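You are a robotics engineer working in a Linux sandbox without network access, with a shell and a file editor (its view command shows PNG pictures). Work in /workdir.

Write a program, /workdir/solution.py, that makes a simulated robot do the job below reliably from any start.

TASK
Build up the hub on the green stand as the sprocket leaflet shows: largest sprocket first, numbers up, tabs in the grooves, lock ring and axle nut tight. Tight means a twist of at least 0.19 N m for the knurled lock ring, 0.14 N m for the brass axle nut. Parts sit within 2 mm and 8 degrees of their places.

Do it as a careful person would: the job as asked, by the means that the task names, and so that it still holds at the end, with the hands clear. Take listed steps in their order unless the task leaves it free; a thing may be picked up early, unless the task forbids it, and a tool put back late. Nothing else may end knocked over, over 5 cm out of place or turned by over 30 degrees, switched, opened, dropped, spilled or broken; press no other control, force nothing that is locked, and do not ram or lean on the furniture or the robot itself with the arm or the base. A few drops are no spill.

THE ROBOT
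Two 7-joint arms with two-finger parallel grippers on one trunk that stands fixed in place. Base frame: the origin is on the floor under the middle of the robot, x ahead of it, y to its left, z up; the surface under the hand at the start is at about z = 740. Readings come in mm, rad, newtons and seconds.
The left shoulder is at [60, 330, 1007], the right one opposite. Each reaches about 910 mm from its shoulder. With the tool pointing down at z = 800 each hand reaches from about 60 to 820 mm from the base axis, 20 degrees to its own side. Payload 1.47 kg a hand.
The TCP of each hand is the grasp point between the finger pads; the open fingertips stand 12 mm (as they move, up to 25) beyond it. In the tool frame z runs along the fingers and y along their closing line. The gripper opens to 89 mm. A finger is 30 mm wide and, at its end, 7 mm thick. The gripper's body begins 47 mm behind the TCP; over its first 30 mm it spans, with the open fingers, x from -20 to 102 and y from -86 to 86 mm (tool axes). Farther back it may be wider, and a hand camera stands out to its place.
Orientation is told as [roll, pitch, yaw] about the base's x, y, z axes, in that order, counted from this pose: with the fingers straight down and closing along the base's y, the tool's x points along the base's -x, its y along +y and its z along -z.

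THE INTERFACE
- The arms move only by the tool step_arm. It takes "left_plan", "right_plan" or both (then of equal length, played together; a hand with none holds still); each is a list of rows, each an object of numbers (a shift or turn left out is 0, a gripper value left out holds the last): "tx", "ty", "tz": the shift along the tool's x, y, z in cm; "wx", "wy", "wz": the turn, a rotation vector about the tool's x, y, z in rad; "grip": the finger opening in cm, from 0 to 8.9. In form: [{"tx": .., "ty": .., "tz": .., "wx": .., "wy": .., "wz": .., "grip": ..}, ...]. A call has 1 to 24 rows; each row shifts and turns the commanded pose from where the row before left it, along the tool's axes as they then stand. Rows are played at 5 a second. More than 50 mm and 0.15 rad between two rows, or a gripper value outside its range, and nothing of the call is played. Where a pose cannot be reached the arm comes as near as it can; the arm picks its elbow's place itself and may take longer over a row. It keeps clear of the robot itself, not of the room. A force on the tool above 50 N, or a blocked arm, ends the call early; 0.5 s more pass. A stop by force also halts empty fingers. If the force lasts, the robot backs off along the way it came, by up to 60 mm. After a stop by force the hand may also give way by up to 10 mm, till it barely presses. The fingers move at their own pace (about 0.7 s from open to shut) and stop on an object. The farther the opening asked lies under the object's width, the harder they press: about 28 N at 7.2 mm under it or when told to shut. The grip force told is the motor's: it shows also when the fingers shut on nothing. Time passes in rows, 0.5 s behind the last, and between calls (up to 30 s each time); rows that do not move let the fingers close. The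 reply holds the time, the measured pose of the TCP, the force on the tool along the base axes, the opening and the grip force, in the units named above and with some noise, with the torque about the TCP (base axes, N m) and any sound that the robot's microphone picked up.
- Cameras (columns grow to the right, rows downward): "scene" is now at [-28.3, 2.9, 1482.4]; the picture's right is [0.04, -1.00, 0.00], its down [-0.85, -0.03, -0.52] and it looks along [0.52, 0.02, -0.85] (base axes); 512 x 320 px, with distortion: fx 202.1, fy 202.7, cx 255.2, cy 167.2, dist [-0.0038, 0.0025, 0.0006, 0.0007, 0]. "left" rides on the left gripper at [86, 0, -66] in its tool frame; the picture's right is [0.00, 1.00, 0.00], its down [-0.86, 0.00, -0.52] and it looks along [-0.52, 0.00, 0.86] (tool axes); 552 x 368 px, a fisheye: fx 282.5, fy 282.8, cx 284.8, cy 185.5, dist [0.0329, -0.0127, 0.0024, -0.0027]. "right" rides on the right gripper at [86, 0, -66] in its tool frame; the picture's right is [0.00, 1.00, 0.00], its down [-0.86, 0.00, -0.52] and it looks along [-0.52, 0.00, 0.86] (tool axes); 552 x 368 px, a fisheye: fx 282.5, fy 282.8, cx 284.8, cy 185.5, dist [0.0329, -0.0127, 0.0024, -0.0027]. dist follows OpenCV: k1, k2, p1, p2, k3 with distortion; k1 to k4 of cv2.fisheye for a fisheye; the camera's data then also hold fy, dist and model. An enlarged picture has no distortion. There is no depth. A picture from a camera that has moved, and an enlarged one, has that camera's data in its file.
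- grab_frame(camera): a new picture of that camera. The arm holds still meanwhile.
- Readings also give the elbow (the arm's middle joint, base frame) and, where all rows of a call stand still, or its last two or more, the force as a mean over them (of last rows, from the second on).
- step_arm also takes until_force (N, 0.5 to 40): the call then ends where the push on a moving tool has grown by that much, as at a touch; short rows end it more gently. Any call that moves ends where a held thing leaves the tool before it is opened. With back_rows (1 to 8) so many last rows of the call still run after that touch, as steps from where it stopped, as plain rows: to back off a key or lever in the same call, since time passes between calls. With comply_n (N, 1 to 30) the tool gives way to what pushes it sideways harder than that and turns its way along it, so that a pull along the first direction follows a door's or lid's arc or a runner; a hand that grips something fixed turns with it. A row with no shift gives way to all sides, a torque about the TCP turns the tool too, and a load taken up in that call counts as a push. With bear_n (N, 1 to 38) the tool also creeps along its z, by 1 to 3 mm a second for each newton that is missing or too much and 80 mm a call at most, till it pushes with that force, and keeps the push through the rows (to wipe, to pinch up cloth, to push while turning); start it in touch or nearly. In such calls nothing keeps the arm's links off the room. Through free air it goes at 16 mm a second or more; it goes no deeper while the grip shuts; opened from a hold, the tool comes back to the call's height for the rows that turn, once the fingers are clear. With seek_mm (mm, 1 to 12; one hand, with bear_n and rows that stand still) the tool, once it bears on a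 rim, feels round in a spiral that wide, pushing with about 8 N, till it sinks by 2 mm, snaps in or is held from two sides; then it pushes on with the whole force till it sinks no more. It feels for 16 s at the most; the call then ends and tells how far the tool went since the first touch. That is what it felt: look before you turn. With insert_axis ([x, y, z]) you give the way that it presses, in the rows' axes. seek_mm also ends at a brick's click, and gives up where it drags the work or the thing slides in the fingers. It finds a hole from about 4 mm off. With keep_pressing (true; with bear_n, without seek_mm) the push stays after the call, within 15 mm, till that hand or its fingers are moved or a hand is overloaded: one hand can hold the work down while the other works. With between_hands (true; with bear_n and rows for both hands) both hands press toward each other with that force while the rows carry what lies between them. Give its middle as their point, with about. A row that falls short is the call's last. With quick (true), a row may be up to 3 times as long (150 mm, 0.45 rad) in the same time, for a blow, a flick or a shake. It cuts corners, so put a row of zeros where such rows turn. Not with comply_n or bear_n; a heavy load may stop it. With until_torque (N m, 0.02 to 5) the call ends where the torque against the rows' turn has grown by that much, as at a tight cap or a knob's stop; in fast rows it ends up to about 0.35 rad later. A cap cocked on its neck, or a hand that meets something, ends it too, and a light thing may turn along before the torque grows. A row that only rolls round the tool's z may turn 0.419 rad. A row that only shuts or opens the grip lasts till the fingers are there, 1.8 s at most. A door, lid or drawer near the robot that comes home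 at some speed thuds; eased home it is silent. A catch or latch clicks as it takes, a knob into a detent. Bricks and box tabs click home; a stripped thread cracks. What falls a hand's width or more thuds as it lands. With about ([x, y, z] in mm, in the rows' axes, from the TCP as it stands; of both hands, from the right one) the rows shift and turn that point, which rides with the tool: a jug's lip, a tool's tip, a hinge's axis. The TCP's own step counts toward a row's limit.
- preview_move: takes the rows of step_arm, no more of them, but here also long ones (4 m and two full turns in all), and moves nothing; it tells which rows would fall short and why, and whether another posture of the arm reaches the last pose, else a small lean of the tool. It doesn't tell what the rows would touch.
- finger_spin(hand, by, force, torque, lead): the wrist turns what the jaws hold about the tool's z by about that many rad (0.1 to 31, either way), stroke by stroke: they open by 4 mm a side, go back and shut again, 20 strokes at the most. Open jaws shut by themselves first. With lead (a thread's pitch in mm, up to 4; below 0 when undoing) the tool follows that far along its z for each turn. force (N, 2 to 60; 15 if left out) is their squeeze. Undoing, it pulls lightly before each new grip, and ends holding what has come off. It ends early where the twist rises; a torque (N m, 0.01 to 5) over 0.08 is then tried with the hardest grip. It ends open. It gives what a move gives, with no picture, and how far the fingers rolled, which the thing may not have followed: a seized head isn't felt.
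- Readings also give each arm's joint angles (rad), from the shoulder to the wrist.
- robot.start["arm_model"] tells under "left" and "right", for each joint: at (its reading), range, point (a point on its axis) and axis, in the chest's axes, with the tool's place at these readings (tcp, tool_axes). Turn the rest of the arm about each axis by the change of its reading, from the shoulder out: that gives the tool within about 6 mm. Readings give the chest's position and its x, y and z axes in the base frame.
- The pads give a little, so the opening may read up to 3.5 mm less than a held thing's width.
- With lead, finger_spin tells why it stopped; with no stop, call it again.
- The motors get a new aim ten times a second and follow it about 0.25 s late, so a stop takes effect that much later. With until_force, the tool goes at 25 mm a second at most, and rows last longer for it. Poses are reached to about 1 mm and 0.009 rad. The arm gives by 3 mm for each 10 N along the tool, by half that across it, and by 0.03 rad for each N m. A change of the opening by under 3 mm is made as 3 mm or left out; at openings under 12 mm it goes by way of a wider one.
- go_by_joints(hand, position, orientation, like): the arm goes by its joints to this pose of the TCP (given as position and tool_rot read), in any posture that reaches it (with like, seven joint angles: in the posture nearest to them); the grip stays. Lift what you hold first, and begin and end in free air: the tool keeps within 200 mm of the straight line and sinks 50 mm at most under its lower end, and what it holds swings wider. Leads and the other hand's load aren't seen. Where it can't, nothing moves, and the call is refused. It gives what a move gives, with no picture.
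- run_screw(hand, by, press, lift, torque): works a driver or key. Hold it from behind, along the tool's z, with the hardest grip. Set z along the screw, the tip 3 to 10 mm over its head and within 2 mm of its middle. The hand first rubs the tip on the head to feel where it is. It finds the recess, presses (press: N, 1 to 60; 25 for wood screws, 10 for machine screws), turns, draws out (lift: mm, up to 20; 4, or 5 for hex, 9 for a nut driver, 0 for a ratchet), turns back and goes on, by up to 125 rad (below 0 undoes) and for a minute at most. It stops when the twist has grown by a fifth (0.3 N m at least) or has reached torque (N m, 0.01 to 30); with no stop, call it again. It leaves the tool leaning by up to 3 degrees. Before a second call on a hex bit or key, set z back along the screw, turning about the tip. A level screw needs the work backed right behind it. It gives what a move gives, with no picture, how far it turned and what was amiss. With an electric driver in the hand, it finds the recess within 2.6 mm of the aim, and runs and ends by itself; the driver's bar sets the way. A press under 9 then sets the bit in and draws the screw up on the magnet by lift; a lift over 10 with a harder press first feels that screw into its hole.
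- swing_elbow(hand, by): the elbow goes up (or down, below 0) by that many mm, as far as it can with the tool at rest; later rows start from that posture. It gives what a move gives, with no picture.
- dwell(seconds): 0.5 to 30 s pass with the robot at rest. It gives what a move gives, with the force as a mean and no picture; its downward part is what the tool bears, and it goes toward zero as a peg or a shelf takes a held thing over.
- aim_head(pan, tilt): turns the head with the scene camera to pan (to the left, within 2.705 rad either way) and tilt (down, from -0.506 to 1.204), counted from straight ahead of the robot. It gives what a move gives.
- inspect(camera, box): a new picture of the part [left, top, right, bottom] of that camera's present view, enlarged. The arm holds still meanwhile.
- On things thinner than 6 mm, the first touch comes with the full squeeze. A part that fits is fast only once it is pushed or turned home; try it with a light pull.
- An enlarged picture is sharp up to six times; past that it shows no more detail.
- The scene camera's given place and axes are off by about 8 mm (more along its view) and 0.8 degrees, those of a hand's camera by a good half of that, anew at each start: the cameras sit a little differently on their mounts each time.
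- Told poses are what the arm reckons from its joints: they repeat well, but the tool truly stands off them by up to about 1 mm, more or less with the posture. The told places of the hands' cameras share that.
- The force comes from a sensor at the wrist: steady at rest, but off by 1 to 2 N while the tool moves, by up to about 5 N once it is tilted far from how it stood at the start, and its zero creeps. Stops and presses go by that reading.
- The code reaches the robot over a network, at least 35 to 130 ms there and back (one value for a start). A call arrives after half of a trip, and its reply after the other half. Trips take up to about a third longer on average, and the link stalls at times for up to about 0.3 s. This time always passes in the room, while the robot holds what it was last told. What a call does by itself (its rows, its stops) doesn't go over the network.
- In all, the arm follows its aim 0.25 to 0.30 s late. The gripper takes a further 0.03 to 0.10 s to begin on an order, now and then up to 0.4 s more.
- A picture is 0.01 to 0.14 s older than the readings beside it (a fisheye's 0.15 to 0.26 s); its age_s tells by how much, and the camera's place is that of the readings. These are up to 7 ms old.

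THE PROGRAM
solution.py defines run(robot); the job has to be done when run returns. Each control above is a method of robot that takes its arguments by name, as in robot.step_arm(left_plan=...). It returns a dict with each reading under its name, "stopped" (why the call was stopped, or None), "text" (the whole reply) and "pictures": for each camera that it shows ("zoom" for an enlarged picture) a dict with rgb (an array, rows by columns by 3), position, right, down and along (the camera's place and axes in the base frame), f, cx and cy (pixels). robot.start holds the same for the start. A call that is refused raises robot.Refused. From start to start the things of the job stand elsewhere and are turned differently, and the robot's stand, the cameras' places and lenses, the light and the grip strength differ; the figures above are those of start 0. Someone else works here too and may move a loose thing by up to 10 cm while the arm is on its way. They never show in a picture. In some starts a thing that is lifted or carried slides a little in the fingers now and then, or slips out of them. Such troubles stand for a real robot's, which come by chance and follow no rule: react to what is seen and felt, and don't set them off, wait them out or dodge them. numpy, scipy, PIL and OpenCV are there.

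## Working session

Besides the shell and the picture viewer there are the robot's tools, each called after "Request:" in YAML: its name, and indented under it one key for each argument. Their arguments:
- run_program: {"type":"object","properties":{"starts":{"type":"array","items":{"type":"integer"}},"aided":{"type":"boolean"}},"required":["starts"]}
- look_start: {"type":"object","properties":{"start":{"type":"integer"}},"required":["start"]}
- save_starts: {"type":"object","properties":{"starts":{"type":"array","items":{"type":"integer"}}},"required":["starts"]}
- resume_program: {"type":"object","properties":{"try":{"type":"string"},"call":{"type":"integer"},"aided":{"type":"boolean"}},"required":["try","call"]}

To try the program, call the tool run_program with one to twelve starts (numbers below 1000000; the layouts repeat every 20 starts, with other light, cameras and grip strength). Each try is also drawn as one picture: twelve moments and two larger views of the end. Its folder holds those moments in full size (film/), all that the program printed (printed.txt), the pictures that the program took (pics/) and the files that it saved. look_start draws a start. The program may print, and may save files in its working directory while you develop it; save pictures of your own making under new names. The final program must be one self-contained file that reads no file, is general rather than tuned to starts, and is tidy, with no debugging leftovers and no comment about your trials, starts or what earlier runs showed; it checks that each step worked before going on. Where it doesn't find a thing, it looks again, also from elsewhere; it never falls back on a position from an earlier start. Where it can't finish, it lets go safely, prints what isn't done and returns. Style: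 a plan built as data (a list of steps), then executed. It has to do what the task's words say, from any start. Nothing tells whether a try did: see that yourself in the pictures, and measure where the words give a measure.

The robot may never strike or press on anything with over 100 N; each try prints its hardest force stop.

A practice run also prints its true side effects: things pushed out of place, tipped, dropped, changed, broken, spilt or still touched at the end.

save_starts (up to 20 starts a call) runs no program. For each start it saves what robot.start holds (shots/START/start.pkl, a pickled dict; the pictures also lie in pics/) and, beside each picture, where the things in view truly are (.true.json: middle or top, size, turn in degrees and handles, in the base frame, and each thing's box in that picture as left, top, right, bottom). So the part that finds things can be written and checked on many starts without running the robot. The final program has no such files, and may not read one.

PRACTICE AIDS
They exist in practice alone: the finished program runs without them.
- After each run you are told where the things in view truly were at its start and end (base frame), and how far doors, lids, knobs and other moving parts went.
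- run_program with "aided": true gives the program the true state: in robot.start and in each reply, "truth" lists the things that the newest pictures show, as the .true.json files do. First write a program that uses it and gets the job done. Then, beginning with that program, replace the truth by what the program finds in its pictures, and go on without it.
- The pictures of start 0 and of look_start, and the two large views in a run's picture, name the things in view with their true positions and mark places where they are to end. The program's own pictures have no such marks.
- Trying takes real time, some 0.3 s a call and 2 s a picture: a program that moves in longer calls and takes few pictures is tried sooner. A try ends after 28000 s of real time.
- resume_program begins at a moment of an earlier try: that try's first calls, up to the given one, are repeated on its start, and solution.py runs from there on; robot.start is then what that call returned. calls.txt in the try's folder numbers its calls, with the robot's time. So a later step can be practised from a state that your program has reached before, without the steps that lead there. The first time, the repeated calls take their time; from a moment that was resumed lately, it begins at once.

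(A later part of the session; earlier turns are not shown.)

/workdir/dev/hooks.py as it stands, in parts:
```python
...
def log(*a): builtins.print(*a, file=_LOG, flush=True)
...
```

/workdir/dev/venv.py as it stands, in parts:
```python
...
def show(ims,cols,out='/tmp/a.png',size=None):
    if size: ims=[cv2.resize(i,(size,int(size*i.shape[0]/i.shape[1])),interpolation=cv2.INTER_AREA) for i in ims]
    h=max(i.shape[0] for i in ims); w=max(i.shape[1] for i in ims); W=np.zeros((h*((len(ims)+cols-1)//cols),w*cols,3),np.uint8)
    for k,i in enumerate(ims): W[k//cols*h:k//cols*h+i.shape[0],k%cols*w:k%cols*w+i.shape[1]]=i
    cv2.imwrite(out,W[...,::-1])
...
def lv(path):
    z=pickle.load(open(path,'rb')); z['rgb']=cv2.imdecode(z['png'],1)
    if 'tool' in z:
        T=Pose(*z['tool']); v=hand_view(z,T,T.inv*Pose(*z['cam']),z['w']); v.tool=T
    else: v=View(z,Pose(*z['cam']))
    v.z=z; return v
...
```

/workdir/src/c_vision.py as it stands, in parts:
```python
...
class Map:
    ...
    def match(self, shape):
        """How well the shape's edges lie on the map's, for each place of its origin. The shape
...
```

Request:
run_program:
  starts: [0,1,2,6,7,9,10,11,12,13,14,16]
  aided: true

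```text
start 0: the program ran to its end; ended at 516 s after 230 calls; force stops 0; side effects: none; picture: runs/032_start0/film.png
truly, at the start (base frame, mm): spoke guard middle [518.0, 270.0, 762.0], turned -90.0 degrees; twenty-eight-tooth sprocket middle [522.0, 120.0, 762.0], turned -90.0 degrees; spacer ring middle [302.0, 181.0, 760.0], turned -90.0 degrees; twenty-four-tooth sprocket middle [525.0, -340.0, 762.0], turned -90.0 degrees; spacer ring middle [308.0, 111.0, 760.0], turned -90.0 degrees; twenty-one-tooth sprocket middle [360.0, 265.0, 762.0], turned -90.0 degrees; spacer ring middle [308.0, 41.0, 760.0], turned -90.0 degrees; nineteen-tooth sprocket middle [535.0, -210.0, 762.0], turned -90.0 degrees; spacer ring middle [308.0, -123.0, 760.0], turned -90.0 degrees; seventeen-tooth sprocket middle [395.0, 139.0, 762.0], turned -90.0 degrees; spacer ring middle [315.0, -191.0, 760.0], turned -90.0 degrees; fifteen-tooth sprocket middle [435.0, -191.0, 762.0], turned -90.0 degrees; spacer ring middle [318.0, -259.0, 760.0], turned -90.0 degrees; thirteen-tooth sprocket middle [312.0, -41.0, 762.0], turned -90.0 degrees; spacer ring middle [330.0, -327.0, 760.0], turned -90.0 degrees; twelve-tooth sprocket middle [418.0, -286.0, 762.0], turned -90.0 degrees
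truly, at the end (base frame, mm): spoke guard middle [435.0, -40.0, 838.0], turned -91.0 degrees; twenty-eight-tooth sprocket middle [522.0, 120.0, 762.0], turned -90.0 degrees; spacer ring middle [435.0, -41.0, 840.0], turned -100.0 degrees; twenty-four-tooth sprocket middle [525.0, -340.0, 762.0], turned -90.0 degrees; spacer ring middle [308.0, 111.0, 760.0], turned -90.0 degrees; twenty-one-tooth sprocket middle [360.0, 265.0, 762.0], turned -90.0 degrees; spacer ring middle [308.0, 41.0, 760.0], turned -90.0 degrees; nineteen-tooth sprocket middle [535.0, -210.0, 762.0], turned -90.0 degrees; spacer ring middle [308.0, -123.0, 760.0], turned -90.0 degrees; seventeen-tooth sprocket middle [395.0, 139.0, 762.0], turned -90.0 degrees; spacer ring middle [315.0, -191.0, 760.0], turned -90.0 degrees; fifteen-tooth sprocket middle [435.0, -191.0, 762.0], turned -90.0 degrees; spacer ring middle [318.0, -259.0, 760.0], turned -90.0 degrees; thirteen-tooth sprocket middle [312.0, -41.0, 762.0], turned -90.0 degrees; spacer ring middle [330.0, -327.0, 760.0], turned -90.0 degrees; twelve-tooth sprocket middle [418.0, -286.0, 762.0], turned -90.0 degrees
trying again: dropped
trying again: dropped
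trying again: the sleeve is no longer where it was
trying again: the sleeve is no longer where it was
trying again: the sleeve is no longer where it was
trying again: the sleeve jams on the hub
trying again: the sleeve jams on the hub
trying again: the sleeve jams on the hub

start 1: the program ran to its end; ended at 690 s after 206 calls; force stops 0; side effects: none; picture: runs/032_start1/film.png
truly, at the start (base frame, mm): spoke guard middle [468.0, 370.0, 762.0], turned -90.0 degrees; twenty-eight-tooth sprocket middle [472.0, 220.0, 762.0], turned -90.0 degrees; spacer ring middle [252.0, 281.0, 760.0], turned -90.0 degrees; twenty-four-tooth sprocket middle [475.0, -240.0, 762.0], turned -90.0 degrees; spacer ring middle [258.0, 211.0, 760.0], turned -90.0 degrees; twenty-one-tooth sprocket middle [310.0, 365.0, 762.0], turned -90.0 degrees; spacer ring middle [258.0, 141.0, 760.0], turned -90.0 degrees; nineteen-tooth sprocket middle [485.0, -110.0, 762.0], turned -90.0 degrees; spacer ring middle [258.0, -23.0, 760.0], turned -90.0 degrees; seventeen-tooth sprocket middle [345.0, 239.0, 762.0], turned -90.0 degrees; spacer ring middle [265.0, -91.0, 760.0], turned -90.0 degrees; fifteen-tooth sprocket middle [385.0, -91.0, 762.0], turned -90.0 degrees; spacer ring middle [268.0, -159.0, 760.0], turned -90.0 degrees; thirteen-tooth sprocket middle [262.0, 59.0, 762.0], turned -90.0 degrees; spacer ring middle [280.0, -227.0, 760.0], turned -90.0 degrees; twelve-tooth sprocket middle [368.0, -186.0, 762.0], turned -90.0 degrees
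truly, at the end (base frame, mm): spoke guard middle [468.0, 370.0, 762.0], turned -90.0 degrees; twenty-eight-tooth sprocket middle [385.0, 60.0, 838.0], turned -90.0 degrees; spacer ring middle [252.0, 281.0, 760.0], turned -90.0 degrees; twenty-four-tooth sprocket middle [475.0, -240.0, 762.0], turned -90.0 degrees; spacer ring middle [258.0, 211.0, 760.0], turned -90.0 degrees; twenty-one-tooth sprocket middle [310.0, 365.0, 762.0], turned -90.0 degrees; spacer ring middle [258.0, 141.0, 760.0], turned -90.0 degrees; nineteen-tooth sprocket middle [485.0, -110.0, 762.0], turned -90.0 degrees; spacer ring middle [258.0, -23.0, 760.0], turned -90.0 degrees; seventeen-tooth sprocket middle [345.0, 239.0, 762.0], turned -90.0 degrees; spacer ring middle [265.0, -91.0, 760.0], turned -90.0 degrees; fifteen-tooth sprocket middle [385.0, -91.0, 762.0], turned -91.0 degrees; spacer ring middle [268.0, -159.0, 760.0], turned -90.0 degrees; thirteen-tooth sprocket middle [262.0, 59.0, 762.0], turned -90.0 degrees; spacer ring middle [280.0, -227.0, 760.0], turned -90.0 degrees; twelve-tooth sprocket middle [379.0, -47.0, 759.0], turned -101.0 degrees
trying again: dropped
trying again: dropped
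trying again: the sleeve jams on the hub

start 2: the program crashed; ended at 190 s after 94 calls; force stops 0; side effects: none; picture: runs/032_start2/film.png
truly, at the start (base frame, mm): spoke guard middle [518.0, 320.0, 762.0], turned -90.0 degrees; twenty-eight-tooth sprocket middle [522.0, 170.0, 762.0], turned -90.0 degrees; spacer ring middle [302.0, 231.0, 760.0], turned -90.0 degrees; twenty-four-tooth sprocket middle [525.0, -290.0, 762.0], turned -90.0 degrees; spacer ring middle [308.0, 161.0, 760.0], turned -90.0 degrees; twenty-one-tooth sprocket middle [360.0, 315.0, 762.0], turned -90.0 degrees; spacer ring middle [308.0, 91.0, 760.0], turned -90.0 degrees; nineteen-tooth sprocket middle [535.0, -160.0, 762.0], turned -90.0 degrees; spacer ring middle [308.0, -73.0, 760.0], turned -90.0 degrees; seventeen-tooth sprocket middle [395.0, 189.0, 762.0], turned -90.0 degrees; spacer ring middle [315.0, -141.0, 760.0], turned -90.0 degrees; fifteen-tooth sprocket middle [435.0, -141.0, 762.0], turned -90.0 degrees; spacer ring middle [318.0, -209.0, 760.0], turned -90.0 degrees; thirteen-tooth sprocket middle [312.0, 9.0, 762.0], turned -90.0 degrees; spacer ring middle [330.0, -277.0, 760.0], turned -90.0 degrees; twelve-tooth sprocket middle [418.0, -236.0, 762.0], turned -90.0 degrees
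truly, at the end (base frame, mm): spoke guard middle [518.0, 320.0, 762.0], turned -90.0 degrees; twenty-eight-tooth sprocket middle [522.0, 170.0, 762.0], turned -90.0 degrees; spacer ring middle [302.0, 231.0, 760.0], turned -90.0 degrees; twenty-four-tooth sprocket middle [435.0, 10.0, 838.0], turned -90.0 degrees; spacer ring middle [308.0, 161.0, 760.0], turned -90.0 degrees; twenty-one-tooth sprocket middle [360.0, 315.0, 762.0], turned -90.0 degrees; spacer ring middle [308.0, 91.0, 760.0], turned -90.0 degrees; nineteen-tooth sprocket middle [535.0, -160.0, 762.0], turned -90.0 degrees; spacer ring middle [308.0, -73.0, 760.0], turned -90.0 degrees; seventeen-tooth sprocket middle [395.0, 189.0, 762.0], turned -90.0 degrees; spacer ring middle [315.0, -141.0, 760.0], turned -90.0 degrees; fifteen-tooth sprocket middle [435.0, -141.0, 762.0], turned -90.0 degrees; spacer ring middle [318.0, -209.0, 760.0], turned -90.0 degrees; thirteen-tooth sprocket middle [312.0, 9.0, 762.0], turned -90.0 degrees; spacer ring middle [330.0, -277.0, 760.0], turned -90.0 degrees; twelve-tooth sprocket middle [418.0, -236.0, 762.0], turned -90.0 degrees
trying again: dropped
trying again: the right arm did not get there: out of reach
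trying again: the right arm did not get there: out of reach
Traceback (most recent call last):
  File "solution.py", line 1588, in run
    job.park()
    ~~~~~~~~^^
  File "solution.py", line 948, in park
    self.travel(self.working, self.working.parking)
    ~~~~~~~~~~~^^^^^^^^^^^^^^^^^^^^^^^^^^^^^^^^^^^^
  File "solution.py", line 945, in travel
    arm.move(*way, step=30 if self.hold else 45, opening=opening)
    ~~~~~~~~^^^^^^^^^^^^^^^^^^^^^^^^^^^^^^^^^^^^^^^^^^^^^^^^^^^^^
  File "solution.py", line 521, in move
    raise Trouble(f"the {self.name} arm did not get there: {stopped or 'out of reach'}")
<run_path>.Trouble: the right arm did not get there: out of reach

start 6: the program ran to its end; ended at 333 s after 150 calls; force stops 0; side effects: none; picture: runs/032_start6/film.png
truly, at the start (base frame, mm): spoke guard middle [568.0, 220.0, 762.0], turned -90.0 degrees; twenty-eight-tooth sprocket middle [572.0, 70.0, 762.0], turned -90.0 degrees; spacer ring middle [352.0, 131.0, 760.0], turned -90.0 degrees; twenty-four-tooth sprocket middle [575.0, -390.0, 762.0], turned -90.0 degrees; spacer ring middle [358.0, 61.0, 760.0], turned -90.0 degrees; twenty-one-tooth sprocket middle [410.0, 215.0, 762.0], turned -90.0 degrees; spacer ring middle [358.0, -9.0, 760.0], turned -90.0 degrees; nineteen-tooth sprocket middle [585.0, -260.0, 762.0], turned -90.0 degrees; spacer ring middle [358.0, -173.0, 760.0], turned -90.0 degrees; seventeen-tooth sprocket middle [445.0, 89.0, 762.0], turned -90.0 degrees; spacer ring middle [365.0, -240.0, 760.0], turned -90.0 degrees; fifteen-tooth sprocket middle [485.0, -241.0, 762.0], turned -90.0 degrees; spacer ring middle [368.0, -308.0, 760.0], turned -90.0 degrees; thirteen-tooth sprocket middle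 [362.0, -91.0, 762.0], turned -90.0 degrees; spacer ring middle [380.0, -376.0, 760.0], turned -90.0 degrees; twelve-tooth sprocket middle [468.0, -336.0, 762.0], turned -90.0 degrees
truly, at the end (base frame, mm): spoke guard middle [568.0, 220.0, 762.0], turned -90.0 degrees; twenty-eight-tooth sprocket middle [572.0, 70.0, 762.0], turned -90.0 degrees; spacer ring middle [352.0, 132.0, 760.0], turned -89.0 degrees; twenty-four-tooth sprocket middle [575.0, -390.0, 762.0], turned -90.0 degrees; spacer ring middle [357.0, 61.0, 760.0], turned -91.0 degrees; twenty-one-tooth sprocket middle [485.0, -90.0, 838.0], turned -90.0 degrees; spacer ring middle [358.0, -9.0, 760.0], turned -90.0 degrees; nineteen-tooth sprocket middle [585.0, -260.0, 762.0], turned -90.0 degrees; spacer ring middle [358.0, -173.0, 760.0], turned -90.0 degrees; seventeen-tooth sprocket middle [437.0, 96.0, 762.0], turned -89.0 degrees; spacer ring middle [365.0, -241.0, 760.0], turned -90.0 degrees; fifteen-tooth sprocket middle [485.0, -241.0, 762.0], turned -90.0 degrees; spacer ring middle [368.0, -309.0, 760.0], turned -90.0 degrees; thirteen-tooth sprocket middle [485.0, -91.0, 840.0], turned -90.0 degrees; spacer ring middle [380.0, -376.0, 760.0], turned -90.0 degrees; twelve-tooth sprocket middle [468.0, -336.0, 762.0], turned -90.0 degrees
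trying again: dropped
trying again: dropped
trying again: the fingers did not close on the 13-tooth sprocket as they should

start 7: the program crashed; ended at 944 s after 435 calls; force stops 0; side effects: none; picture: runs/032_start7/film.png
truly, at the start (base frame, mm): spoke guard middle [518.0, 320.0, 762.0], turned -90.0 degrees; twenty-eight-tooth sprocket middle [522.0, 170.0, 762.0], turned -90.0 degrees; spacer ring middle [302.0, 231.0, 760.0], turned -90.0 degrees; twenty-four-tooth sprocket middle [525.0, -290.0, 762.0], turned -90.0 degrees; spacer ring middle [308.0, 161.0, 760.0], turned -90.0 degrees; twenty-one-tooth sprocket middle [360.0, 315.0, 762.0], turned -90.0 degrees; spacer ring middle [308.0, 91.0, 760.0], turned -90.0 degrees; nineteen-tooth sprocket middle [535.0, -160.0, 762.0], turned -90.0 degrees; spacer ring middle [308.0, -73.0, 760.0], turned -90.0 degrees; seventeen-tooth sprocket middle [395.0, 189.0, 762.0], turned -90.0 degrees; spacer ring middle [315.0, -141.0, 760.0], turned -90.0 degrees; fifteen-tooth sprocket middle [435.0, -141.0, 762.0], turned -90.0 degrees; spacer ring middle [318.0, -209.0, 760.0], turned -90.0 degrees; thirteen-tooth sprocket middle [312.0, 9.0, 762.0], turned -90.0 degrees; spacer ring middle [330.0, -277.0, 760.0], turned -90.0 degrees; twelve-tooth sprocket middle [418.0, -236.0, 762.0], turned -90.0 degrees
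truly, at the end (base frame, mm): spoke guard middle [518.0, 320.0, 762.0], turned -90.0 degrees; twenty-eight-tooth sprocket middle [522.0, 170.0, 762.0], turned -90.0 degrees; spacer ring middle [435.0, 9.0, 838.0], turned -81.0 degrees; twenty-four-tooth sprocket middle [525.0, -290.0, 762.0], turned -90.0 degrees; spacer ring middle [308.0, 162.0, 760.0], turned -90.0 degrees; twenty-one-tooth sprocket middle [360.0, 315.0, 762.0], turned -90.0 degrees; spacer ring middle [435.0, 9.0, 841.0], turned -89.0 degrees; nineteen-tooth sprocket middle [500.0, -89.0, 750.0], turned -81.0 degrees; spacer ring middle [308.0, -72.0, 760.0], turned -90.0 degrees; seventeen-tooth sprocket middle [395.0, 189.0, 762.0], turned -90.0 degrees; spacer ring middle [315.0, -140.0, 760.0], turned -90.0 degrees; fifteen-tooth sprocket middle [494.0, -86.0, 752.0], turned 8.0 degrees; spacer ring middle [318.0, -208.0, 760.0], turned -90.0 degrees; thirteen-tooth sprocket middle [312.0, 9.0, 762.0], turned -90.0 degrees; spacer ring middle [330.0, -276.0, 760.0], turned -90.0 degrees; twelve-tooth sprocket middle [418.0, -236.0, 762.0], turned -90.0 degrees
trying again: dropped
trying again: the fingers did not close on the 19-tooth sprocket as they should
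trying again: the fingers did not close on the 19-tooth sprocket as they should
trying again: the fingers did not close on the 19-tooth sprocket as they should
trying again: the fingers did not close on the 19-tooth sprocket as they should
trying again: the fingers did not close on the 19-tooth sprocket as they should
trying again: dropped
trying again: the spacer ring is no longer where it was
trying again: the spacer ring does not go onto the hub
trying again: the spacer ring does not go onto the hub
trying again: the fingers did not close on the spacer ring as they should
trying again: dropped
trying again: dropped
Traceback (most recent call last):
  File "solution.py", line 1581, in run
    try: job.fit(step)
         ~~~~~~~^^^^^^
  File "solution.py", line 1447, in fit
    (self.screw_on if step.torque else self.slide_on)(step)
    ~~~~~~~~~~~~~~~~~~~~~~~~~~~~~~~~~~~~~~~~~~~~~~~~~^^^^^^
  File "solution.py", line 1577, in no_screw
    self.enter(step); self.back_off(); self.put_down(); raise Missing('fine')
                                       ~~~~~~~~~~~~~^^
  File "solution.py", line 1222, in put_down
    hold, arm, tool = self.hold, self.hold.arm, self.free_spot()
                                 ^^^^^^^^^^^^^
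AttributeError: 'NoneType' object has no attribute 'arm'

start 9: the program ran to its end; ended at 878 s after 409 calls; force stops 0; side effects: none; picture: runs/032_start9/film.png
truly, at the start (base frame, mm): spoke guard middle [468.0, 320.0, 762.0], turned -90.0 degrees; twenty-eight-tooth sprocket middle [472.0, 170.0, 762.0], turned -90.0 degrees; spacer ring middle [252.0, 231.0, 760.0], turned -90.0 degrees; twenty-four-tooth sprocket middle [475.0, -290.0, 762.0], turned -90.0 degrees; spacer ring middle [258.0, 161.0, 760.0], turned -90.0 degrees; twenty-one-tooth sprocket middle [310.0, 315.0, 762.0], turned -90.0 degrees; spacer ring middle [258.0, 91.0, 760.0], turned -90.0 degrees; nineteen-tooth sprocket middle [485.0, -160.0, 762.0], turned -90.0 degrees; spacer ring middle [258.0, -73.0, 760.0], turned -90.0 degrees; seventeen-tooth sprocket middle [345.0, 189.0, 762.0], turned -90.0 degrees; spacer ring middle [265.0, -141.0, 760.0], turned -90.0 degrees; fifteen-tooth sprocket middle [385.0, -141.0, 762.0], turned -90.0 degrees; spacer ring middle [268.0, -209.0, 760.0], turned -90.0 degrees; thirteen-tooth sprocket middle [262.0, 9.0, 762.0], turned -90.0 degrees; spacer ring middle [280.0, -277.0, 760.0], turned -90.0 degrees; twelve-tooth sprocket middle [368.0, -236.0, 762.0], turned -90.0 degrees
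truly, at the end (base frame, mm): spoke guard middle [468.0, 320.0, 762.0], turned -90.0 degrees; twenty-eight-tooth sprocket middle [472.0, 170.0, 762.0], turned -90.0 degrees; spacer ring middle [385.0, 9.0, 840.0], turned -85.0 degrees; twenty-four-tooth sprocket middle [475.0, -290.0, 762.0], turned -90.0 degrees; spacer ring middle [258.0, 161.0, 760.0], turned -90.0 degrees; twenty-one-tooth sprocket middle [310.0, 315.0, 762.0], turned -90.0 degrees; spacer ring middle [258.0, 91.0, 760.0], turned -90.0 degrees; nineteen-tooth sprocket middle [485.0, -160.0, 762.0], turned -90.0 degrees; spacer ring middle [258.0, -73.0, 760.0], turned -90.0 degrees; seventeen-tooth sprocket middle [385.0, 11.0, 838.0], turned 88.0 degrees; spacer ring middle [265.0, -141.0, 760.0], turned -90.0 degrees; fifteen-tooth sprocket middle [385.0, -141.0, 762.0], turned -90.0 degrees; spacer ring middle [268.0, -209.0, 760.0], turned -90.0 degrees; thirteen-tooth sprocket middle [262.0, 9.0, 762.0], turned -90.0 degrees; spacer ring middle [280.0, -277.0, 760.0], turned -90.0 degrees; twelve-tooth sprocket middle [368.0, -236.0, 762.0], turned -90.0 degrees
trying again: dropped
trying again: the fingers did not close on the 17-tooth sprocket as they should
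trying again: the fingers did not close on the 17-tooth sprocket as they should
trying again: the fingers did not close on the 17-tooth sprocket as they should
trying again: the fingers did not close on the 17-tooth sprocket as they should
trying again: dropped
trying again: the sleeve jams on the hub
trying again: the sleeve jams on the hub
trying again: the sleeve jams on the hub
trying again: the sleeve jams on the hub
trying again: the sleeve jams on the hub
trying again: the sleeve jams on the hub
trying again: dropped
trying again: the fingers did not close on the axle nut as they should
trying again: the fingers did not close on the axle nut as they should
trying again: the fingers did not close on the axle nut as they should
trying again: the fingers did not close on the axle nut as they should
trying again: the fingers did not close on the axle nut as they should

start 10: the program ran to its end; ended at 1047 s after 262 calls; force stops 1, the hardest at 50 N; side effects: none; picture: runs/032_start10/film.png
truly, at the start (base frame, mm): spoke guard middle [468.0, 270.0, 762.0], turned -90.0 degrees; twenty-eight-tooth sprocket middle [472.0, 120.0, 762.0], turned -90.0 degrees; spacer ring middle [252.0, 181.0, 760.0], turned -90.0 degrees; twenty-four-tooth sprocket middle [475.0, -340.0, 762.0], turned -90.0 degrees; spacer ring middle [258.0, 111.0, 760.0], turned -90.0 degrees; twenty-one-tooth sprocket middle [310.0, 265.0, 762.0], turned -90.0 degrees; spacer ring middle [258.0, 41.0, 760.0], turned -90.0 degrees; nineteen-tooth sprocket middle [485.0, -210.0, 762.0], turned -90.0 degrees; spacer ring middle [258.0, -123.0, 760.0], turned -90.0 degrees; seventeen-tooth sprocket middle [345.0, 139.0, 762.0], turned -90.0 degrees; spacer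 ring middle [265.0, -191.0, 760.0], turned -90.0 degrees; fifteen-tooth sprocket middle [385.0, -191.0, 762.0], turned -90.0 degrees; spacer ring middle [268.0, -259.0, 760.0], turned -90.0 degrees; thirteen-tooth sprocket middle [262.0, -41.0, 762.0], turned -90.0 degrees; spacer ring middle [280.0, -327.0, 760.0], turned -90.0 degrees; twelve-tooth sprocket middle [368.0, -286.0, 762.0], turned -90.0 degrees
truly, at the end (base frame, mm): spoke guard middle [385.0, -40.0, 838.0], turned -86.0 degrees; twenty-eight-tooth sprocket middle [472.0, 120.0, 762.0], turned -90.0 degrees; spacer ring middle [252.0, 181.0, 760.0], turned -90.0 degrees; twenty-four-tooth sprocket middle [475.0, -340.0, 762.0], turned -90.0 degrees; spacer ring middle [258.0, 111.0, 760.0], turned -90.0 degrees; twenty-one-tooth sprocket middle [310.0, 265.0, 762.0], turned -90.0 degrees; spacer ring middle [258.0, 41.0, 760.0], turned -90.0 degrees; nineteen-tooth sprocket middle [485.0, -210.0, 762.0], turned -90.0 degrees; spacer ring middle [258.0, -123.0, 760.0], turned -90.0 degrees; seventeen-tooth sprocket middle [345.0, 139.0, 762.0], turned -90.0 degrees; spacer ring middle [265.0, -191.0, 760.0], turned -90.0 degrees; fifteen-tooth sprocket middle [390.0, -40.0, 877.0], turned -85.0 degrees; spacer ring middle [268.0, -259.0, 760.0], turned -90.0 degrees; thirteen-tooth sprocket middle [262.0, -41.0, 762.0], turned -90.0 degrees; spacer ring middle [280.0, -327.0, 760.0], turned -90.0 degrees; twelve-tooth sprocket middle [368.0, -286.0, 762.0], turned -90.0 degrees
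trying again: dropped
trying again: dropped
trying again: the right arm did not get there: stopped in row 4 (right hand): the held thing left the tool; the commanded pose is now the measured one
trying again: the fingers did not close on the sleeve as they should
trying again: dropped
trying again: the right arm did not get there: stopped in row 2 (right hand): the force on the tool passed its limit at 50 N (the readings are from after the stop); the commanded pose is now the measured one
trying again: the right arm did not get there: stopped in row 12 (right hand): the held thing left the tool; the commanded pose is now the measured one
trying again: the sleeve is no longer where it was

start 11: the program ran to its end; ended at 801 s after 223 calls; force stops 0; side effects: none; picture: runs/032_start11/film.png
truly, at the start (base frame, mm): spoke guard middle [618.0, 320.0, 762.0], turned -90.0 degrees; twenty-eight-tooth sprocket middle [622.0, 170.0, 762.0], turned -90.0 degrees; spacer ring middle [402.0, 232.0, 760.0], turned -90.0 degrees; twenty-four-tooth sprocket middle [625.0, -290.0, 762.0], turned -90.0 degrees; spacer ring middle [408.0, 162.0, 760.0], turned -90.0 degrees; twenty-one-tooth sprocket middle [460.0, 315.0, 762.0], turned -90.0 degrees; spacer ring middle [408.0, 92.0, 760.0], turned -90.0 degrees; nineteen-tooth sprocket middle [635.0, -160.0, 762.0], turned -90.0 degrees; spacer ring middle [408.0, -72.0, 760.0], turned -90.0 degrees; seventeen-tooth sprocket middle [495.0, 189.0, 762.0], turned -90.0 degrees; spacer ring middle [415.0, -140.0, 760.0], turned -90.0 degrees; fifteen-tooth sprocket middle [535.0, -141.0, 762.0], turned -90.0 degrees; spacer ring middle [418.0, -208.0, 760.0], turned -90.0 degrees; thirteen-tooth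 sprocket middle [412.0, 9.0, 762.0], turned -90.0 degrees; spacer ring middle [430.0, -276.0, 760.0], turned -90.0 degrees; twelve-tooth sprocket middle [518.0, -236.0, 762.0], turned -90.0 degrees
truly, at the end (base frame, mm): spoke guard middle [618.0, 320.0, 762.0], turned -90.0 degrees; twenty-eight-tooth sprocket middle [519.0, 75.0, 792.0], turned -114.0 degrees; spacer ring middle [402.0, 231.0, 760.0], turned -90.0 degrees; twenty-four-tooth sprocket middle [625.0, -290.0, 762.0], turned -90.0 degrees; spacer ring middle [408.0, 161.0, 760.0], turned -90.0 degrees; twenty-one-tooth sprocket middle [460.0, 315.0, 762.0], turned -90.0 degrees; spacer ring middle [408.0, 91.0, 760.0], turned -90.0 degrees; nineteen-tooth sprocket middle [635.0, -160.0, 762.0], turned -90.0 degrees; spacer ring middle [408.0, -73.0, 760.0], turned -90.0 degrees; seventeen-tooth sprocket middle [495.0, 189.0, 762.0], turned -90.0 degrees; spacer ring middle [415.0, -141.0, 760.0], turned -90.0 degrees; fifteen-tooth sprocket middle [535.0, 9.0, 838.0], turned -90.0 degrees; spacer ring middle [418.0, -209.0, 760.0], turned -90.0 degrees; thirteen-tooth sprocket middle [412.0, 9.0, 762.0], turned -90.0 degrees; spacer ring middle [430.0, -277.0, 760.0], turned -90.0 degrees; twelve-tooth sprocket middle [518.0, -236.0, 762.0], turned -90.0 degrees
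trying again: dropped
trying again: dropped
trying again: the sleeve jams on the hub
trying again: the sleeve jams on the hub
trying again: dropped

start 12: the program ran to its end; ended at 354 s after 164 calls; force stops 0; side effects: none; picture: runs/032_start12/film.png
truly, at the start (base frame, mm): spoke guard middle [618.0, 220.0, 762.0], turned -90.0 degrees; twenty-eight-tooth sprocket middle [622.0, 70.0, 762.0], turned -90.0 degrees; spacer ring middle [402.0, 132.0, 760.0], turned -90.0 degrees; twenty-four-tooth sprocket middle [625.0, -390.0, 762.0], turned -90.0 degrees; spacer ring middle [408.0, 62.0, 760.0], turned -90.0 degrees; twenty-one-tooth sprocket middle [460.0, 215.0, 762.0], turned -90.0 degrees; spacer ring middle [408.0, -8.0, 760.0], turned -90.0 degrees; nineteen-tooth sprocket middle [635.0, -260.0, 762.0], turned -90.0 degrees; spacer ring middle [408.0, -172.0, 760.0], turned -90.0 degrees; seventeen-tooth sprocket middle [495.0, 89.0, 762.0], turned -90.0 degrees; spacer ring middle [415.0, -240.0, 760.0], turned -90.0 degrees; fifteen-tooth sprocket middle [535.0, -241.0, 762.0], turned -90.0 degrees; spacer ring middle [418.0, -308.0, 760.0], turned -90.0 degrees; thirteen-tooth sprocket middle [412.0, -91.0, 762.0], turned -90.0 degrees; spacer ring middle [430.0, -376.0, 760.0], turned -90.0 degrees; twelve-tooth sprocket middle [518.0, -336.0, 762.0], turned -90.0 degrees
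truly, at the end (base frame, mm): spoke guard middle [618.0, 220.0, 762.0], turned -90.0 degrees; twenty-eight-tooth sprocket middle [622.0, 70.0, 762.0], turned -90.0 degrees; spacer ring middle [354.0, 45.0, 747.0], turned 139.0 degrees; twenty-four-tooth sprocket middle [625.0, -390.0, 762.0], turned -90.0 degrees; spacer ring middle [535.0, -90.0, 840.0], turned -90.0 degrees; twenty-one-tooth sprocket middle [535.0, -90.0, 838.0], turned -90.0 degrees; spacer ring middle [408.0, -8.0, 760.0], turned -90.0 degrees; nineteen-tooth sprocket middle [635.0, -260.0, 762.0], turned -90.0 degrees; spacer ring middle [408.0, -172.0, 760.0], turned -90.0 degrees; seventeen-tooth sprocket middle [495.0, 89.0, 762.0], turned -90.0 degrees; spacer ring middle [415.0, -240.0, 760.0], turned -90.0 degrees; fifteen-tooth sprocket middle [535.0, -241.0, 762.0], turned -90.0 degrees; spacer ring middle [418.0, -308.0, 760.0], turned -90.0 degrees; thirteen-tooth sprocket middle [412.0, -91.0, 762.0], turned -90.0 degrees; spacer ring middle [430.0, -376.0, 760.0], turned -90.0 degrees; twelve-tooth sprocket middle [518.0, -336.0, 762.0], turned -90.0 degrees
trying again: dropped
trying again: dropped
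trying again: dropped

start 13: the program ran to its end; ended at 679 s after 251 calls; force stops 0; side effects: none; picture: runs/032_start13/film.png
truly, at the start (base frame, mm): spoke guard middle [468.0, 320.0, 762.0], turned -90.0 degrees; twenty-eight-tooth sprocket middle [472.0, 170.0, 762.0], turned -90.0 degrees; spacer ring middle [252.0, 231.0, 760.0], turned -90.0 degrees; twenty-four-tooth sprocket middle [475.0, -290.0, 762.0], turned -90.0 degrees; spacer ring middle [258.0, 161.0, 760.0], turned -90.0 degrees; twenty-one-tooth sprocket middle [310.0, 315.0, 762.0], turned -90.0 degrees; spacer ring middle [258.0, 91.0, 760.0], turned -90.0 degrees; nineteen-tooth sprocket middle [485.0, -160.0, 762.0], turned -90.0 degrees; spacer ring middle [258.0, -73.0, 760.0], turned -90.0 degrees; seventeen-tooth sprocket middle [345.0, 189.0, 762.0], turned -90.0 degrees; spacer ring middle [265.0, -141.0, 760.0], turned -90.0 degrees; fifteen-tooth sprocket middle [385.0, -141.0, 762.0], turned -90.0 degrees; spacer ring middle [268.0, -209.0, 760.0], turned -90.0 degrees; thirteen-tooth sprocket middle [262.0, 9.0, 762.0], turned -90.0 degrees; spacer ring middle [280.0, -277.0, 760.0], turned -90.0 degrees; twelve-tooth sprocket middle [368.0, -236.0, 762.0], turned -90.0 degrees
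truly, at the end (base frame, mm): spoke guard middle [468.0, 320.0, 762.0], turned -90.0 degrees; twenty-eight-tooth sprocket middle [472.0, 170.0, 762.0], turned -90.0 degrees; spacer ring middle [252.0, 231.0, 760.0], turned -90.0 degrees; twenty-four-tooth sprocket middle [385.0, 10.0, 838.0], turned -91.0 degrees; spacer ring middle [258.0, 161.0, 760.0], turned -90.0 degrees; twenty-one-tooth sprocket middle [310.0, 315.0, 762.0], turned -90.0 degrees; spacer ring middle [258.0, 91.0, 760.0], turned -90.0 degrees; nineteen-tooth sprocket middle [485.0, -160.0, 762.0], turned -90.0 degrees; spacer ring middle [258.0, -73.0, 760.0], turned -90.0 degrees; seventeen-tooth sprocket middle [375.0, 98.0, 760.0], turned 49.0 degrees; spacer ring middle [265.0, -141.0, 760.0], turned -90.0 degrees; fifteen-tooth sprocket middle [385.0, -141.0, 762.0], turned -90.0 degrees; spacer ring middle [268.0, -209.0, 760.0], turned -90.0 degrees; thirteen-tooth sprocket middle [262.0, 9.0, 762.0], turned -90.0 degrees; spacer ring middle [280.0, -277.0, 760.0], turned -90.0 degrees; twelve-tooth sprocket middle [368.0, -236.0, 762.0], turned -90.0 degrees
trying again: dropped
trying again: dropped
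trying again: the fingers did not close on the 17-tooth sprocket as they should
trying again: the fingers did not close on the 17-tooth sprocket as they should
trying again: the fingers did not close on the 17-tooth sprocket as they should
trying again: the fingers did not close on the 17-tooth sprocket as they should
trying again: the fingers did not close on the 17-tooth sprocket as they should

start 14: the program ran to its end; ended at 1219 s after 337 calls; force stops 5, the hardest at 114 N; side effects: none; picture: runs/032_start14/film.png
truly, at the start (base frame, mm): spoke guard middle [468.0, 320.0, 762.0], turned -90.0 degrees; twenty-eight-tooth sprocket middle [472.0, 170.0, 762.0], turned -90.0 degrees; spacer ring middle [252.0, 231.0, 760.0], turned -90.0 degrees; twenty-four-tooth sprocket middle [475.0, -290.0, 762.0], turned -90.0 degrees; spacer ring middle [258.0, 161.0, 760.0], turned -90.0 degrees; twenty-one-tooth sprocket middle [310.0, 315.0, 762.0], turned -90.0 degrees; spacer ring middle [258.0, 91.0, 760.0], turned -90.0 degrees; nineteen-tooth sprocket middle [485.0, -160.0, 762.0], turned -90.0 degrees; spacer ring middle [258.0, -73.0, 760.0], turned -90.0 degrees; seventeen-tooth sprocket middle [345.0, 189.0, 762.0], turned -90.0 degrees; spacer ring middle [265.0, -141.0, 760.0], turned -90.0 degrees; fifteen-tooth sprocket middle [385.0, -141.0, 762.0], turned -90.0 degrees; spacer ring middle [268.0, -209.0, 760.0], turned -90.0 degrees; thirteen-tooth sprocket middle [262.0, 9.0, 762.0], turned -90.0 degrees; spacer ring middle [280.0, -277.0, 760.0], turned -90.0 degrees; twelve-tooth sprocket middle [368.0, -236.0, 762.0], turned -90.0 degrees
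truly, at the end (base frame, mm): spoke guard middle [468.0, 320.0, 762.0], turned -90.0 degrees; twenty-eight-tooth sprocket middle [472.0, 170.0, 762.0], turned -90.0 degrees; spacer ring middle [252.0, 231.0, 760.0], turned -90.0 degrees; twenty-four-tooth sprocket middle [475.0, -290.0, 762.0], turned -90.0 degrees; spacer ring middle [258.0, 161.0, 760.0], turned -90.0 degrees; twenty-one-tooth sprocket middle [310.0, 315.0, 762.0], turned -90.0 degrees; spacer ring middle [258.0, 91.0, 760.0], turned -90.0 degrees; nineteen-tooth sprocket middle [385.0, 10.0, 838.0], turned -90.0 degrees; spacer ring middle [258.0, -73.0, 760.0], turned -90.0 degrees; seventeen-tooth sprocket middle [345.0, 189.0, 762.0], turned -90.0 degrees; spacer ring middle [265.0, -141.0, 760.0], turned -90.0 degrees; fifteen-tooth sprocket middle [385.0, -141.0, 762.0], turned -90.0 degrees; spacer ring middle [268.0, -209.0, 760.0], turned -90.0 degrees; thirteen-tooth sprocket middle [262.0, 9.0, 762.0], turned -90.0 degrees; spacer ring middle [280.0, -277.0, 760.0], turned -90.0 degrees; twelve-tooth sprocket middle [368.0, -236.0, 762.0], turned -90.0 degrees
trying again: the sleeve is no longer where it was
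trying again: the left arm did not get there: stopped in row 3 (left hand): the force on the tool passed its limit at 80 N (the readings are from after the stop); the commanded pose is now the measured one
trying again: the sleeve is no longer where it was
trying again: the sleeve is no longer where it was
trying again: the sleeve is no longer where it was
trying again: the sleeve is no longer where it was
trying again: dropped
trying again: the left arm did not get there: stopped in row 3 (left hand): the force on the tool passed its limit at 104 N (the readings are from after the stop); the commanded pose is now the measured one
trying again: the left arm did not get there: stopped in row 3 (left hand): the force on the tool passed its limit at 114 N (the readings are from after the stop); the commanded pose is now the measured one
trying again: the sleeve is no longer where it was
trying again: the sleeve is no longer where it was
trying again: the left arm did not get there: stopped in row 3 (left hand): the force on the tool passed its limit at 54 N (the readings are from after the stop); the commanded pose is now the measured one
trying again: the left arm did not get there: stopped in row 3 (left hand): the force on the tool passed its limit at 94 N (the readings are from after the stop); the commanded pose is now the measured one

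start 16: the program ran to its end; ended at 489 s after 186 calls; force stops 0; side effects: none; picture: runs/032_start16/film.png
truly, at the start (base frame, mm): spoke guard middle [518.0, 270.0, 762.0], turned -90.0 degrees; twenty-eight-tooth sprocket middle [522.0, 120.0, 762.0], turned -90.0 degrees; spacer ring middle [302.0, 181.0, 760.0], turned -90.0 degrees; twenty-four-tooth sprocket middle [525.0, -340.0, 762.0], turned -90.0 degrees; spacer ring middle [308.0, 111.0, 760.0], turned -90.0 degrees; twenty-one-tooth sprocket middle [360.0, 265.0, 762.0], turned -90.0 degrees; spacer ring middle [308.0, 41.0, 760.0], turned -90.0 degrees; nineteen-tooth sprocket middle [535.0, -210.0, 762.0], turned -90.0 degrees; spacer ring middle [308.0, -123.0, 760.0], turned -90.0 degrees; seventeen-tooth sprocket middle [395.0, 139.0, 762.0], turned -90.0 degrees; spacer ring middle [315.0, -191.0, 760.0], turned -90.0 degrees; fifteen-tooth sprocket middle [435.0, -191.0, 762.0], turned -90.0 degrees; spacer ring middle [318.0, -259.0, 760.0], turned -90.0 degrees; thirteen-tooth sprocket middle [312.0, -41.0, 762.0], turned -90.0 degrees; spacer ring middle [330.0, -327.0, 760.0], turned -90.0 degrees; twelve-tooth sprocket middle [418.0, -286.0, 762.0], turned -90.0 degrees
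truly, at the end (base frame, mm): spoke guard middle [518.0, 270.0, 762.0], turned -90.0 degrees; twenty-eight-tooth sprocket middle [522.0, 120.0, 762.0], turned -90.0 degrees; spacer ring middle [302.0, 181.0, 760.0], turned -90.0 degrees; twenty-four-tooth sprocket middle [525.0, -340.0, 762.0], turned -90.0 degrees; spacer ring middle [308.0, 111.0, 760.0], turned -90.0 degrees; twenty-one-tooth sprocket middle [360.0, 265.0, 762.0], turned -90.0 degrees; spacer ring middle [308.0, 41.0, 760.0], turned -90.0 degrees; nineteen-tooth sprocket middle [535.0, -210.0, 762.0], turned -90.0 degrees; spacer ring middle [309.0, -123.0, 760.0], turned -87.0 degrees; seventeen-tooth sprocket middle [395.0, 139.0, 762.0], turned -90.0 degrees; spacer ring middle [315.0, -191.0, 760.0], turned -90.0 degrees; fifteen-tooth sprocket middle [435.0, -190.0, 762.0], turned -90.0 degrees; spacer ring middle [318.0, -259.0, 760.0], turned -90.0 degrees; thirteen-tooth sprocket middle [341.0, -82.0, 750.0], turned -54.0 degrees; spacer ring middle [330.0, -327.0, 760.0], turned -90.0 degrees; twelve-tooth sprocket middle [435.0, -41.0, 838.0], turned -92.0 degrees
trying again: the right arm did not get there: out of reach
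trying again: the fingers did not close on the sleeve as they should
trying again: dropped
trying again: the right arm did not get there: out of reach
trying again: dropped
trying again: the 12-tooth sprocket slipped out
```

```bash
cd /workdir; cat > dev/seg.sh <<'E'
# usage: seg.sh run_start pattern [n]  : notes of the step whose ===== line matches
grep '\*' runs/$1/log.txt | awk -v p="$2" '/=====/{on=($0~p)} on' | cut -c6-150 | sed -E 's/  +/ /g; s/\[ /[/g; s/ \]/]/g; s/([0-9]\.[0-9])[0-9]+([] ])/\1\2/g; s/-tooth sprocket/T/' | head -${3:-30} | tr '\n' '|'; echo
E
sh dev/seg.sh 032_start1 sleeve 22; sh dev/seg.sh 032_start0 sleeve 26; sh dev/seg.sh 032_start16 sleeve 30; grep -B3 -m1 'out of reach' runs/032_start16/log.txt | cut -c1-200;  grep -B2 -m2 'out of reach' runs/032_start2/log.txt | cut -c1-200
```

```text
===== 2 sleeve drop None|look sleeve [278.2 456.3 755.1] -0.0 0.0 0.69|grasp left 1.5 0.0 [10. 0. 16.4] 12|again [278.5 456.9 754.0] -0.0 0.0 0.5 0.43|held [-3.5 -0.0 4.3] [-0.4 -2.1 -0.] 0.64|hub [-0.7 0.6 0.0] 0.74|peck [0 0] 0.0 [0.6 -0.0 33.6]|peck [-0.1 0.] 0.0 [0.0 -0.0 33.5]|down [0.2 -0.2 33.5] 10.8 10.8|down [0.2 0.5 33.4] 10.8 10.8|down [0.4 0.3 33.4] 10.8 10.8|down [0.3 0.3 33.3] 10.8 10.8|down [0.3 0.3 33.1] 10.8 10.8|TROUBLE the sleeve jams on the hub|held [0.0 0.0 -0.] [-0.2 -2.3 0.] 0.58|hub [-0.6 0.8 0.0] 0.73|peck [0 0] 0.0 [-0.3 -0.0 33.3]|down [-0.3 -0.0 33.3] 10.8 10.8|down [-0.3 1.1 29.] 10.8 10.8|down [-0.0 1.1 28.7] 10.8 10.8|down [0.2 1.4 10.7] 10.8 10.8|seat sleeve [-0.2 0.2 -1.4] 1.5 -0.0 0.72|
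===== 2 sleeve drop None|look sleeve [252.2 40.0 755.9] -0.0 0.5 0.62|grasp left 3.0 0.0 [6.7 -0. 14.3] 12|again [252.0 40.1 755.8] -0.0 0.5 0.3 0.19|TROUBLE the sleeve is no longer where it was|round sleeve 0.60[252. 42. 753.] 0.60[383. 5. 753.] 0.48[383. -27. 753.] 0.48[383. -45. 753.] 0.43[363. 144. 767.]|look sleeve [252.3 40.1 755.9] -0.0 0.5 0.63|grasp left 3.0 0.0 [6.6 0. 14.3] 12|again [252.3 39.7 755.5] -0.0 0.5 0.4 0.32|TROUBLE the sleeve is no longer where it was|round sleeve 0.62[252. 42. 753.] 0.60[383. 5. 753.] 0.45[383. -44. 753.] 0.38[366. 135. 762.] 0.37[220. 11. 762.]|look sleeve [252.3 39.9 755.7] -0.0 0.6 0.68|grasp left 3.1 0.0 [6.1 0. 14.7] 12|again [252.5 39.9 755.5] 0.0 0.6 0.4 0.31|TROUBLE the sleeve is no longer where it was|round sleeve 0.61[252. 42. 762.] 0.42[383. -45. 753.] 0.41[368. 149. 753.] 0.41[220. 21. 767.] 0.38[176. -60. 767.]|look sleeve [252.3 40.1 755.2] -0.0 0.5 0.69|grasp left 0.2 0.0 [-6.7 0. 14.3] 12|again [252.5 39.9 755.0] -0.0 0.5 0.5 0.5|held [-1.2 -0.0 1.2] [-1.6 -13.0 -1.2] 0.67|hub [-0.3 0.3 -0.1] 0.68|peck [0 0] 0.0 [0.2 -0.6 34.9]|peck [0. 0.] 0.0 [0.0 0.6 34.8]|peck [0. 0.] 0.0 [-0.5 -0.0 34.6]|held [0.0 -0.0 0.0] [-0.0 -0.0 -0.0] 0.66|peck [0. 0.] 0.0 [0.5 0.0 34.8]|
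===== 0 sleeve drop None|look sleeve [253.9 229.9 763.3] 0.0 1.4 0.38|look sleeve [485.7 -83.3 747.5] -0.0 1.5 0.22|round sleeve 0.56[252. 236. 754.] 0.38[216. 164. 768.] 0.33[222. 219. 768.] 0.32[189. 228. 754.] 0.20[623. 257. 763.]|look sleeve [235.7 148.2 760.8] -0.0 1.5 0.33|look sleeve [221.2 215.6 761.3] -0.0 1.5 0.71|grasp right -0.5 0.0 [-16.5 0. 19.9] 12|TROUBLE the right arm did not get there: out of reach|round sleeve 0.58[251. 230. 768.] 0.39[268. 186. 768.] 0.37[209. 144. 754.] 0.35[180. 118. 754.] 0.32[189. 228. 754.]|look sleeve [259.3 238.1 743.3] 0.0 1.5 0.84|grasp left 0.0 0.0 [-6.5 0. 20.0] 12|again [259.1 235.4 750.0] 0.0 1.5 0.5 0.5|TROUBLE the fingers did not close on the sleeve as they should|round sleeve 0.56[254. 238. 754.] 0.37[369. 152. 754.] 0.37[386. 157. 754.] 0.33[270. 187. 768.] 0.31[190. 224. 763.]|look sleeve [250.1 235.4 742.8] 0.0 1.5 0.64|grasp right -3.1 0.0 [3.5 -0. 19.8] 12|again [247.9 235.6 751.2] 0.0 1.5 0.4 0.36|held [1.4 0.3 -0.5] [0.0 0.5 -0.2] 0.53|hub [-0.0 -0.2 -0.] 0.75|peck [0 0] 0.0 [-0.5 -0.3 37.3]|peck [0. 0.] 0.0 [-0.5 -0.1 37.2]|peck [0.1 0.] 0.0 [0.1 -0.0 37.3]|held [-0.1 -0.0 0.1] [0.0 0.2 0.0] 0.54|peck [-0.1 0.3] 0.0 [0.1 -0.1 37.3]|peck [-0.1 0.4] 0.0 [0.3 0.8 37.3]|peck [-0.2 0.4] 0.0 [-0.8 -0.0 37.2]|peck [-0.1 0.4] 0.0 [0.3 0.7 37.6]|peck [-0.2 0.3] 0.0 [-0.4 -0.0 37.3]|held [-0.2 -0.0 0.3] [0. 0.2 0.0] 0.54|peck [-0.1 0.4] 0.0 [0.0 0.2 37.2]|
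   * grasp right -0.56 0.0 [-16.5    0.    19.98] 12
#51 t=115.6 step l n=14  p[279.2, 480.4, 1019.8] r[-0.002, 0.0, 1.569] F[-0.1, -0.1, -0.2] T[0.02, -0.01, 0.0] w=44.6 gf=0.1 q7=-1.955  
#52 t=119.8 step r n=22  p[211.5, 185.0, 959.7] r[-0.005, 0.0, -0.625] F[-0.2, -0.4, -0.2] T[0.04, -0.03, 0.01] w=24.1 gf=0.1 q7=-1.737  
   * TROUBLE the right arm did not get there: out of reach
   * ===== 1 spacer ring drop 1.0
#86 t=178.6 step r n=23  p[321.1, -340.2, 1002.5] r[-0.011, 0.236, -2.023] F[-0.2, 0.4, 0.3] T[-0.07, -0.01, 0.01] w=52.8 gf=0.1 q7=-3.056  
   * TROUBLE the right arm did not get there: out of reach
--
#88 t=180.9 step r n=1 {'until_force': 12} p[321.2, -339.8, 1007.0] r[-0.012, 0.234, -2.023] F[-0.2, -0.2, -0.2] T[0.04, -0.02, -0.01] w=60.7 gf=0.1 q7=-3.056  
#89 t=182.2 step r n=8  p[321.2, -339.8, 1006.9] r[-0.012, 0.234, -2.023] F[-0.2, 0.0, -0.2] T[0.0, -0.02, -0.01] w=88.8 gf=0.2 q7=-3.056  
   * TROUBLE END the right arm did not get there: out of reach
```

```bash
cd /workdir; grep '\*' runs/032_start14/log.txt | grep -E 'sleeve|again|grasp|hub \[' | cut -c6-130 | sed -E 's/  +/ /g; s/\[ /[/g' | head -16; grep -B1 'passed its limit' runs/032_start14/log.txt | grep '^#' | cut -c1-130 | head -6; python3 -c "
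exec(open('/workdir/dev/venv.py').read())
import re
L=open('runs/032_start14/log.txt').read().split('\n'); n=0; ims=[]
for l in L:
    m=re.match(r'# ?(\d+)',l)
    if m: n=int(m[1])
    if ('* look sleeve' in l or '* again' in l) and len(ims)<4: ims.append(lv(f'runs/032_start14/v{n+1:03d}.pkl').rgb)
show(ims,4,size=330)"
```

```text
hub [384.84 9.21 874.2 ] 0.0 head error [12.16 18.79 -0. ] [(array([384.07, 9.84, 874.54]), 0.005), (array([384.84, 9.
sleeve 0.25[-22. 402.] 0.22[45. -48.] 0.20[191. 301.] 0.15[197. 249.] 0.14[190. 275.]
look sleeve [374. 418.64 745.84] -0.06 1.47 0.38
look sleeve [440.7 -38.04 760.71] 0.01 1.59 0.21
round sleeve 0.63[412. 315. 753.] 0.56[432. 361. 753.] 0.52[449. 371. 753.] 0.49[427. 399. 762.] 0.44[446. 400. 767.]
look sleeve [431.48 329.04 765.71] -0.01 0.97 0.75
grasp left 1.15 0.0 [-5.35 0. 16.26] 11.25
again [429.49 320.73 777.92] -0.01 0.97 0.56 0.16
TROUBLE the sleeve is no longer where it was
round sleeve 0.62[543. 261. 762.] 0.62[541. 337. 767.] 0.56[432. 361. 753.] 0.52[449. 371. 753.] 0.49[427. 399. 762.]
look sleeve [556.42 284.35 746.21] 0.0 1.58 0.51
look sleeve [540.77 331.46 760.16] -0.02 1.6 0.37
round sleeve 0.55[549. 304. 767.] 0.49[549. 263. 762.] 0.37[564. 247. 767.] 0.32[566. 352. 753.] 0.31[562. 277. 753.]
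look sleeve [556.42 297.23 760.68] 0.02 1.6 0.43
look sleeve [568.79 260.04 746.42] -0.03 1.56 0.71
grasp left 3.28 0.0 [6.5 -0. 19.88] -35.25
#60 t=155.0 step l n=21  p[561.8, 259.4, 831.4] r[0.0, -0.004, -3.002] F[-0.2, -0.1, 0.0] T[0.02, -0.02, 0.0] w=24.3 gf=0.0 q7=0.2
#61 t=156.0 step l n=3  p[562.5, 259.3, 805.6] r[-0.002, -0.007, -3.002] F[-0.9, -0.2, 2.4] T[0.02, -0.11, 0.0] w=24.3 gf=0.0 q7=0
#246 t=897.0 step l n=20  p[560.4, 295.7, 830.3] r[-0.002, 0.002, 3.114] F[-0.3, -0.6, 0.7] T[0.08, -0.04, -0.02] w=23.7 gf=0.1 q7
#247 t=897.9 step l n=3  p[560.4, 295.7, 805.4] r[-0.002, 0.0, 3.114] F[-0.1, -0.8, 1.3] T[0.11, -0.02, -0.01] w=23.7 gf=0.0 q7=0.
#261 t=965.6 step l n=21  p[564.7, 264.4, 831.1] r[0.0, -0.002, -3.005] F[-0.5, -0.6, 0.4] T[0.07, -0.07, -0.02] w=24.0 gf=0.0 q7=
#262 t=966.6 step l n=3  p[563.7, 264.0, 805.2] r[0.0, -0.005, -3.006] F[-0.2, -0.8, 0.8] T[0.11, -0.04, -0.02] w=24.0 gf=0.1 q7=0
```

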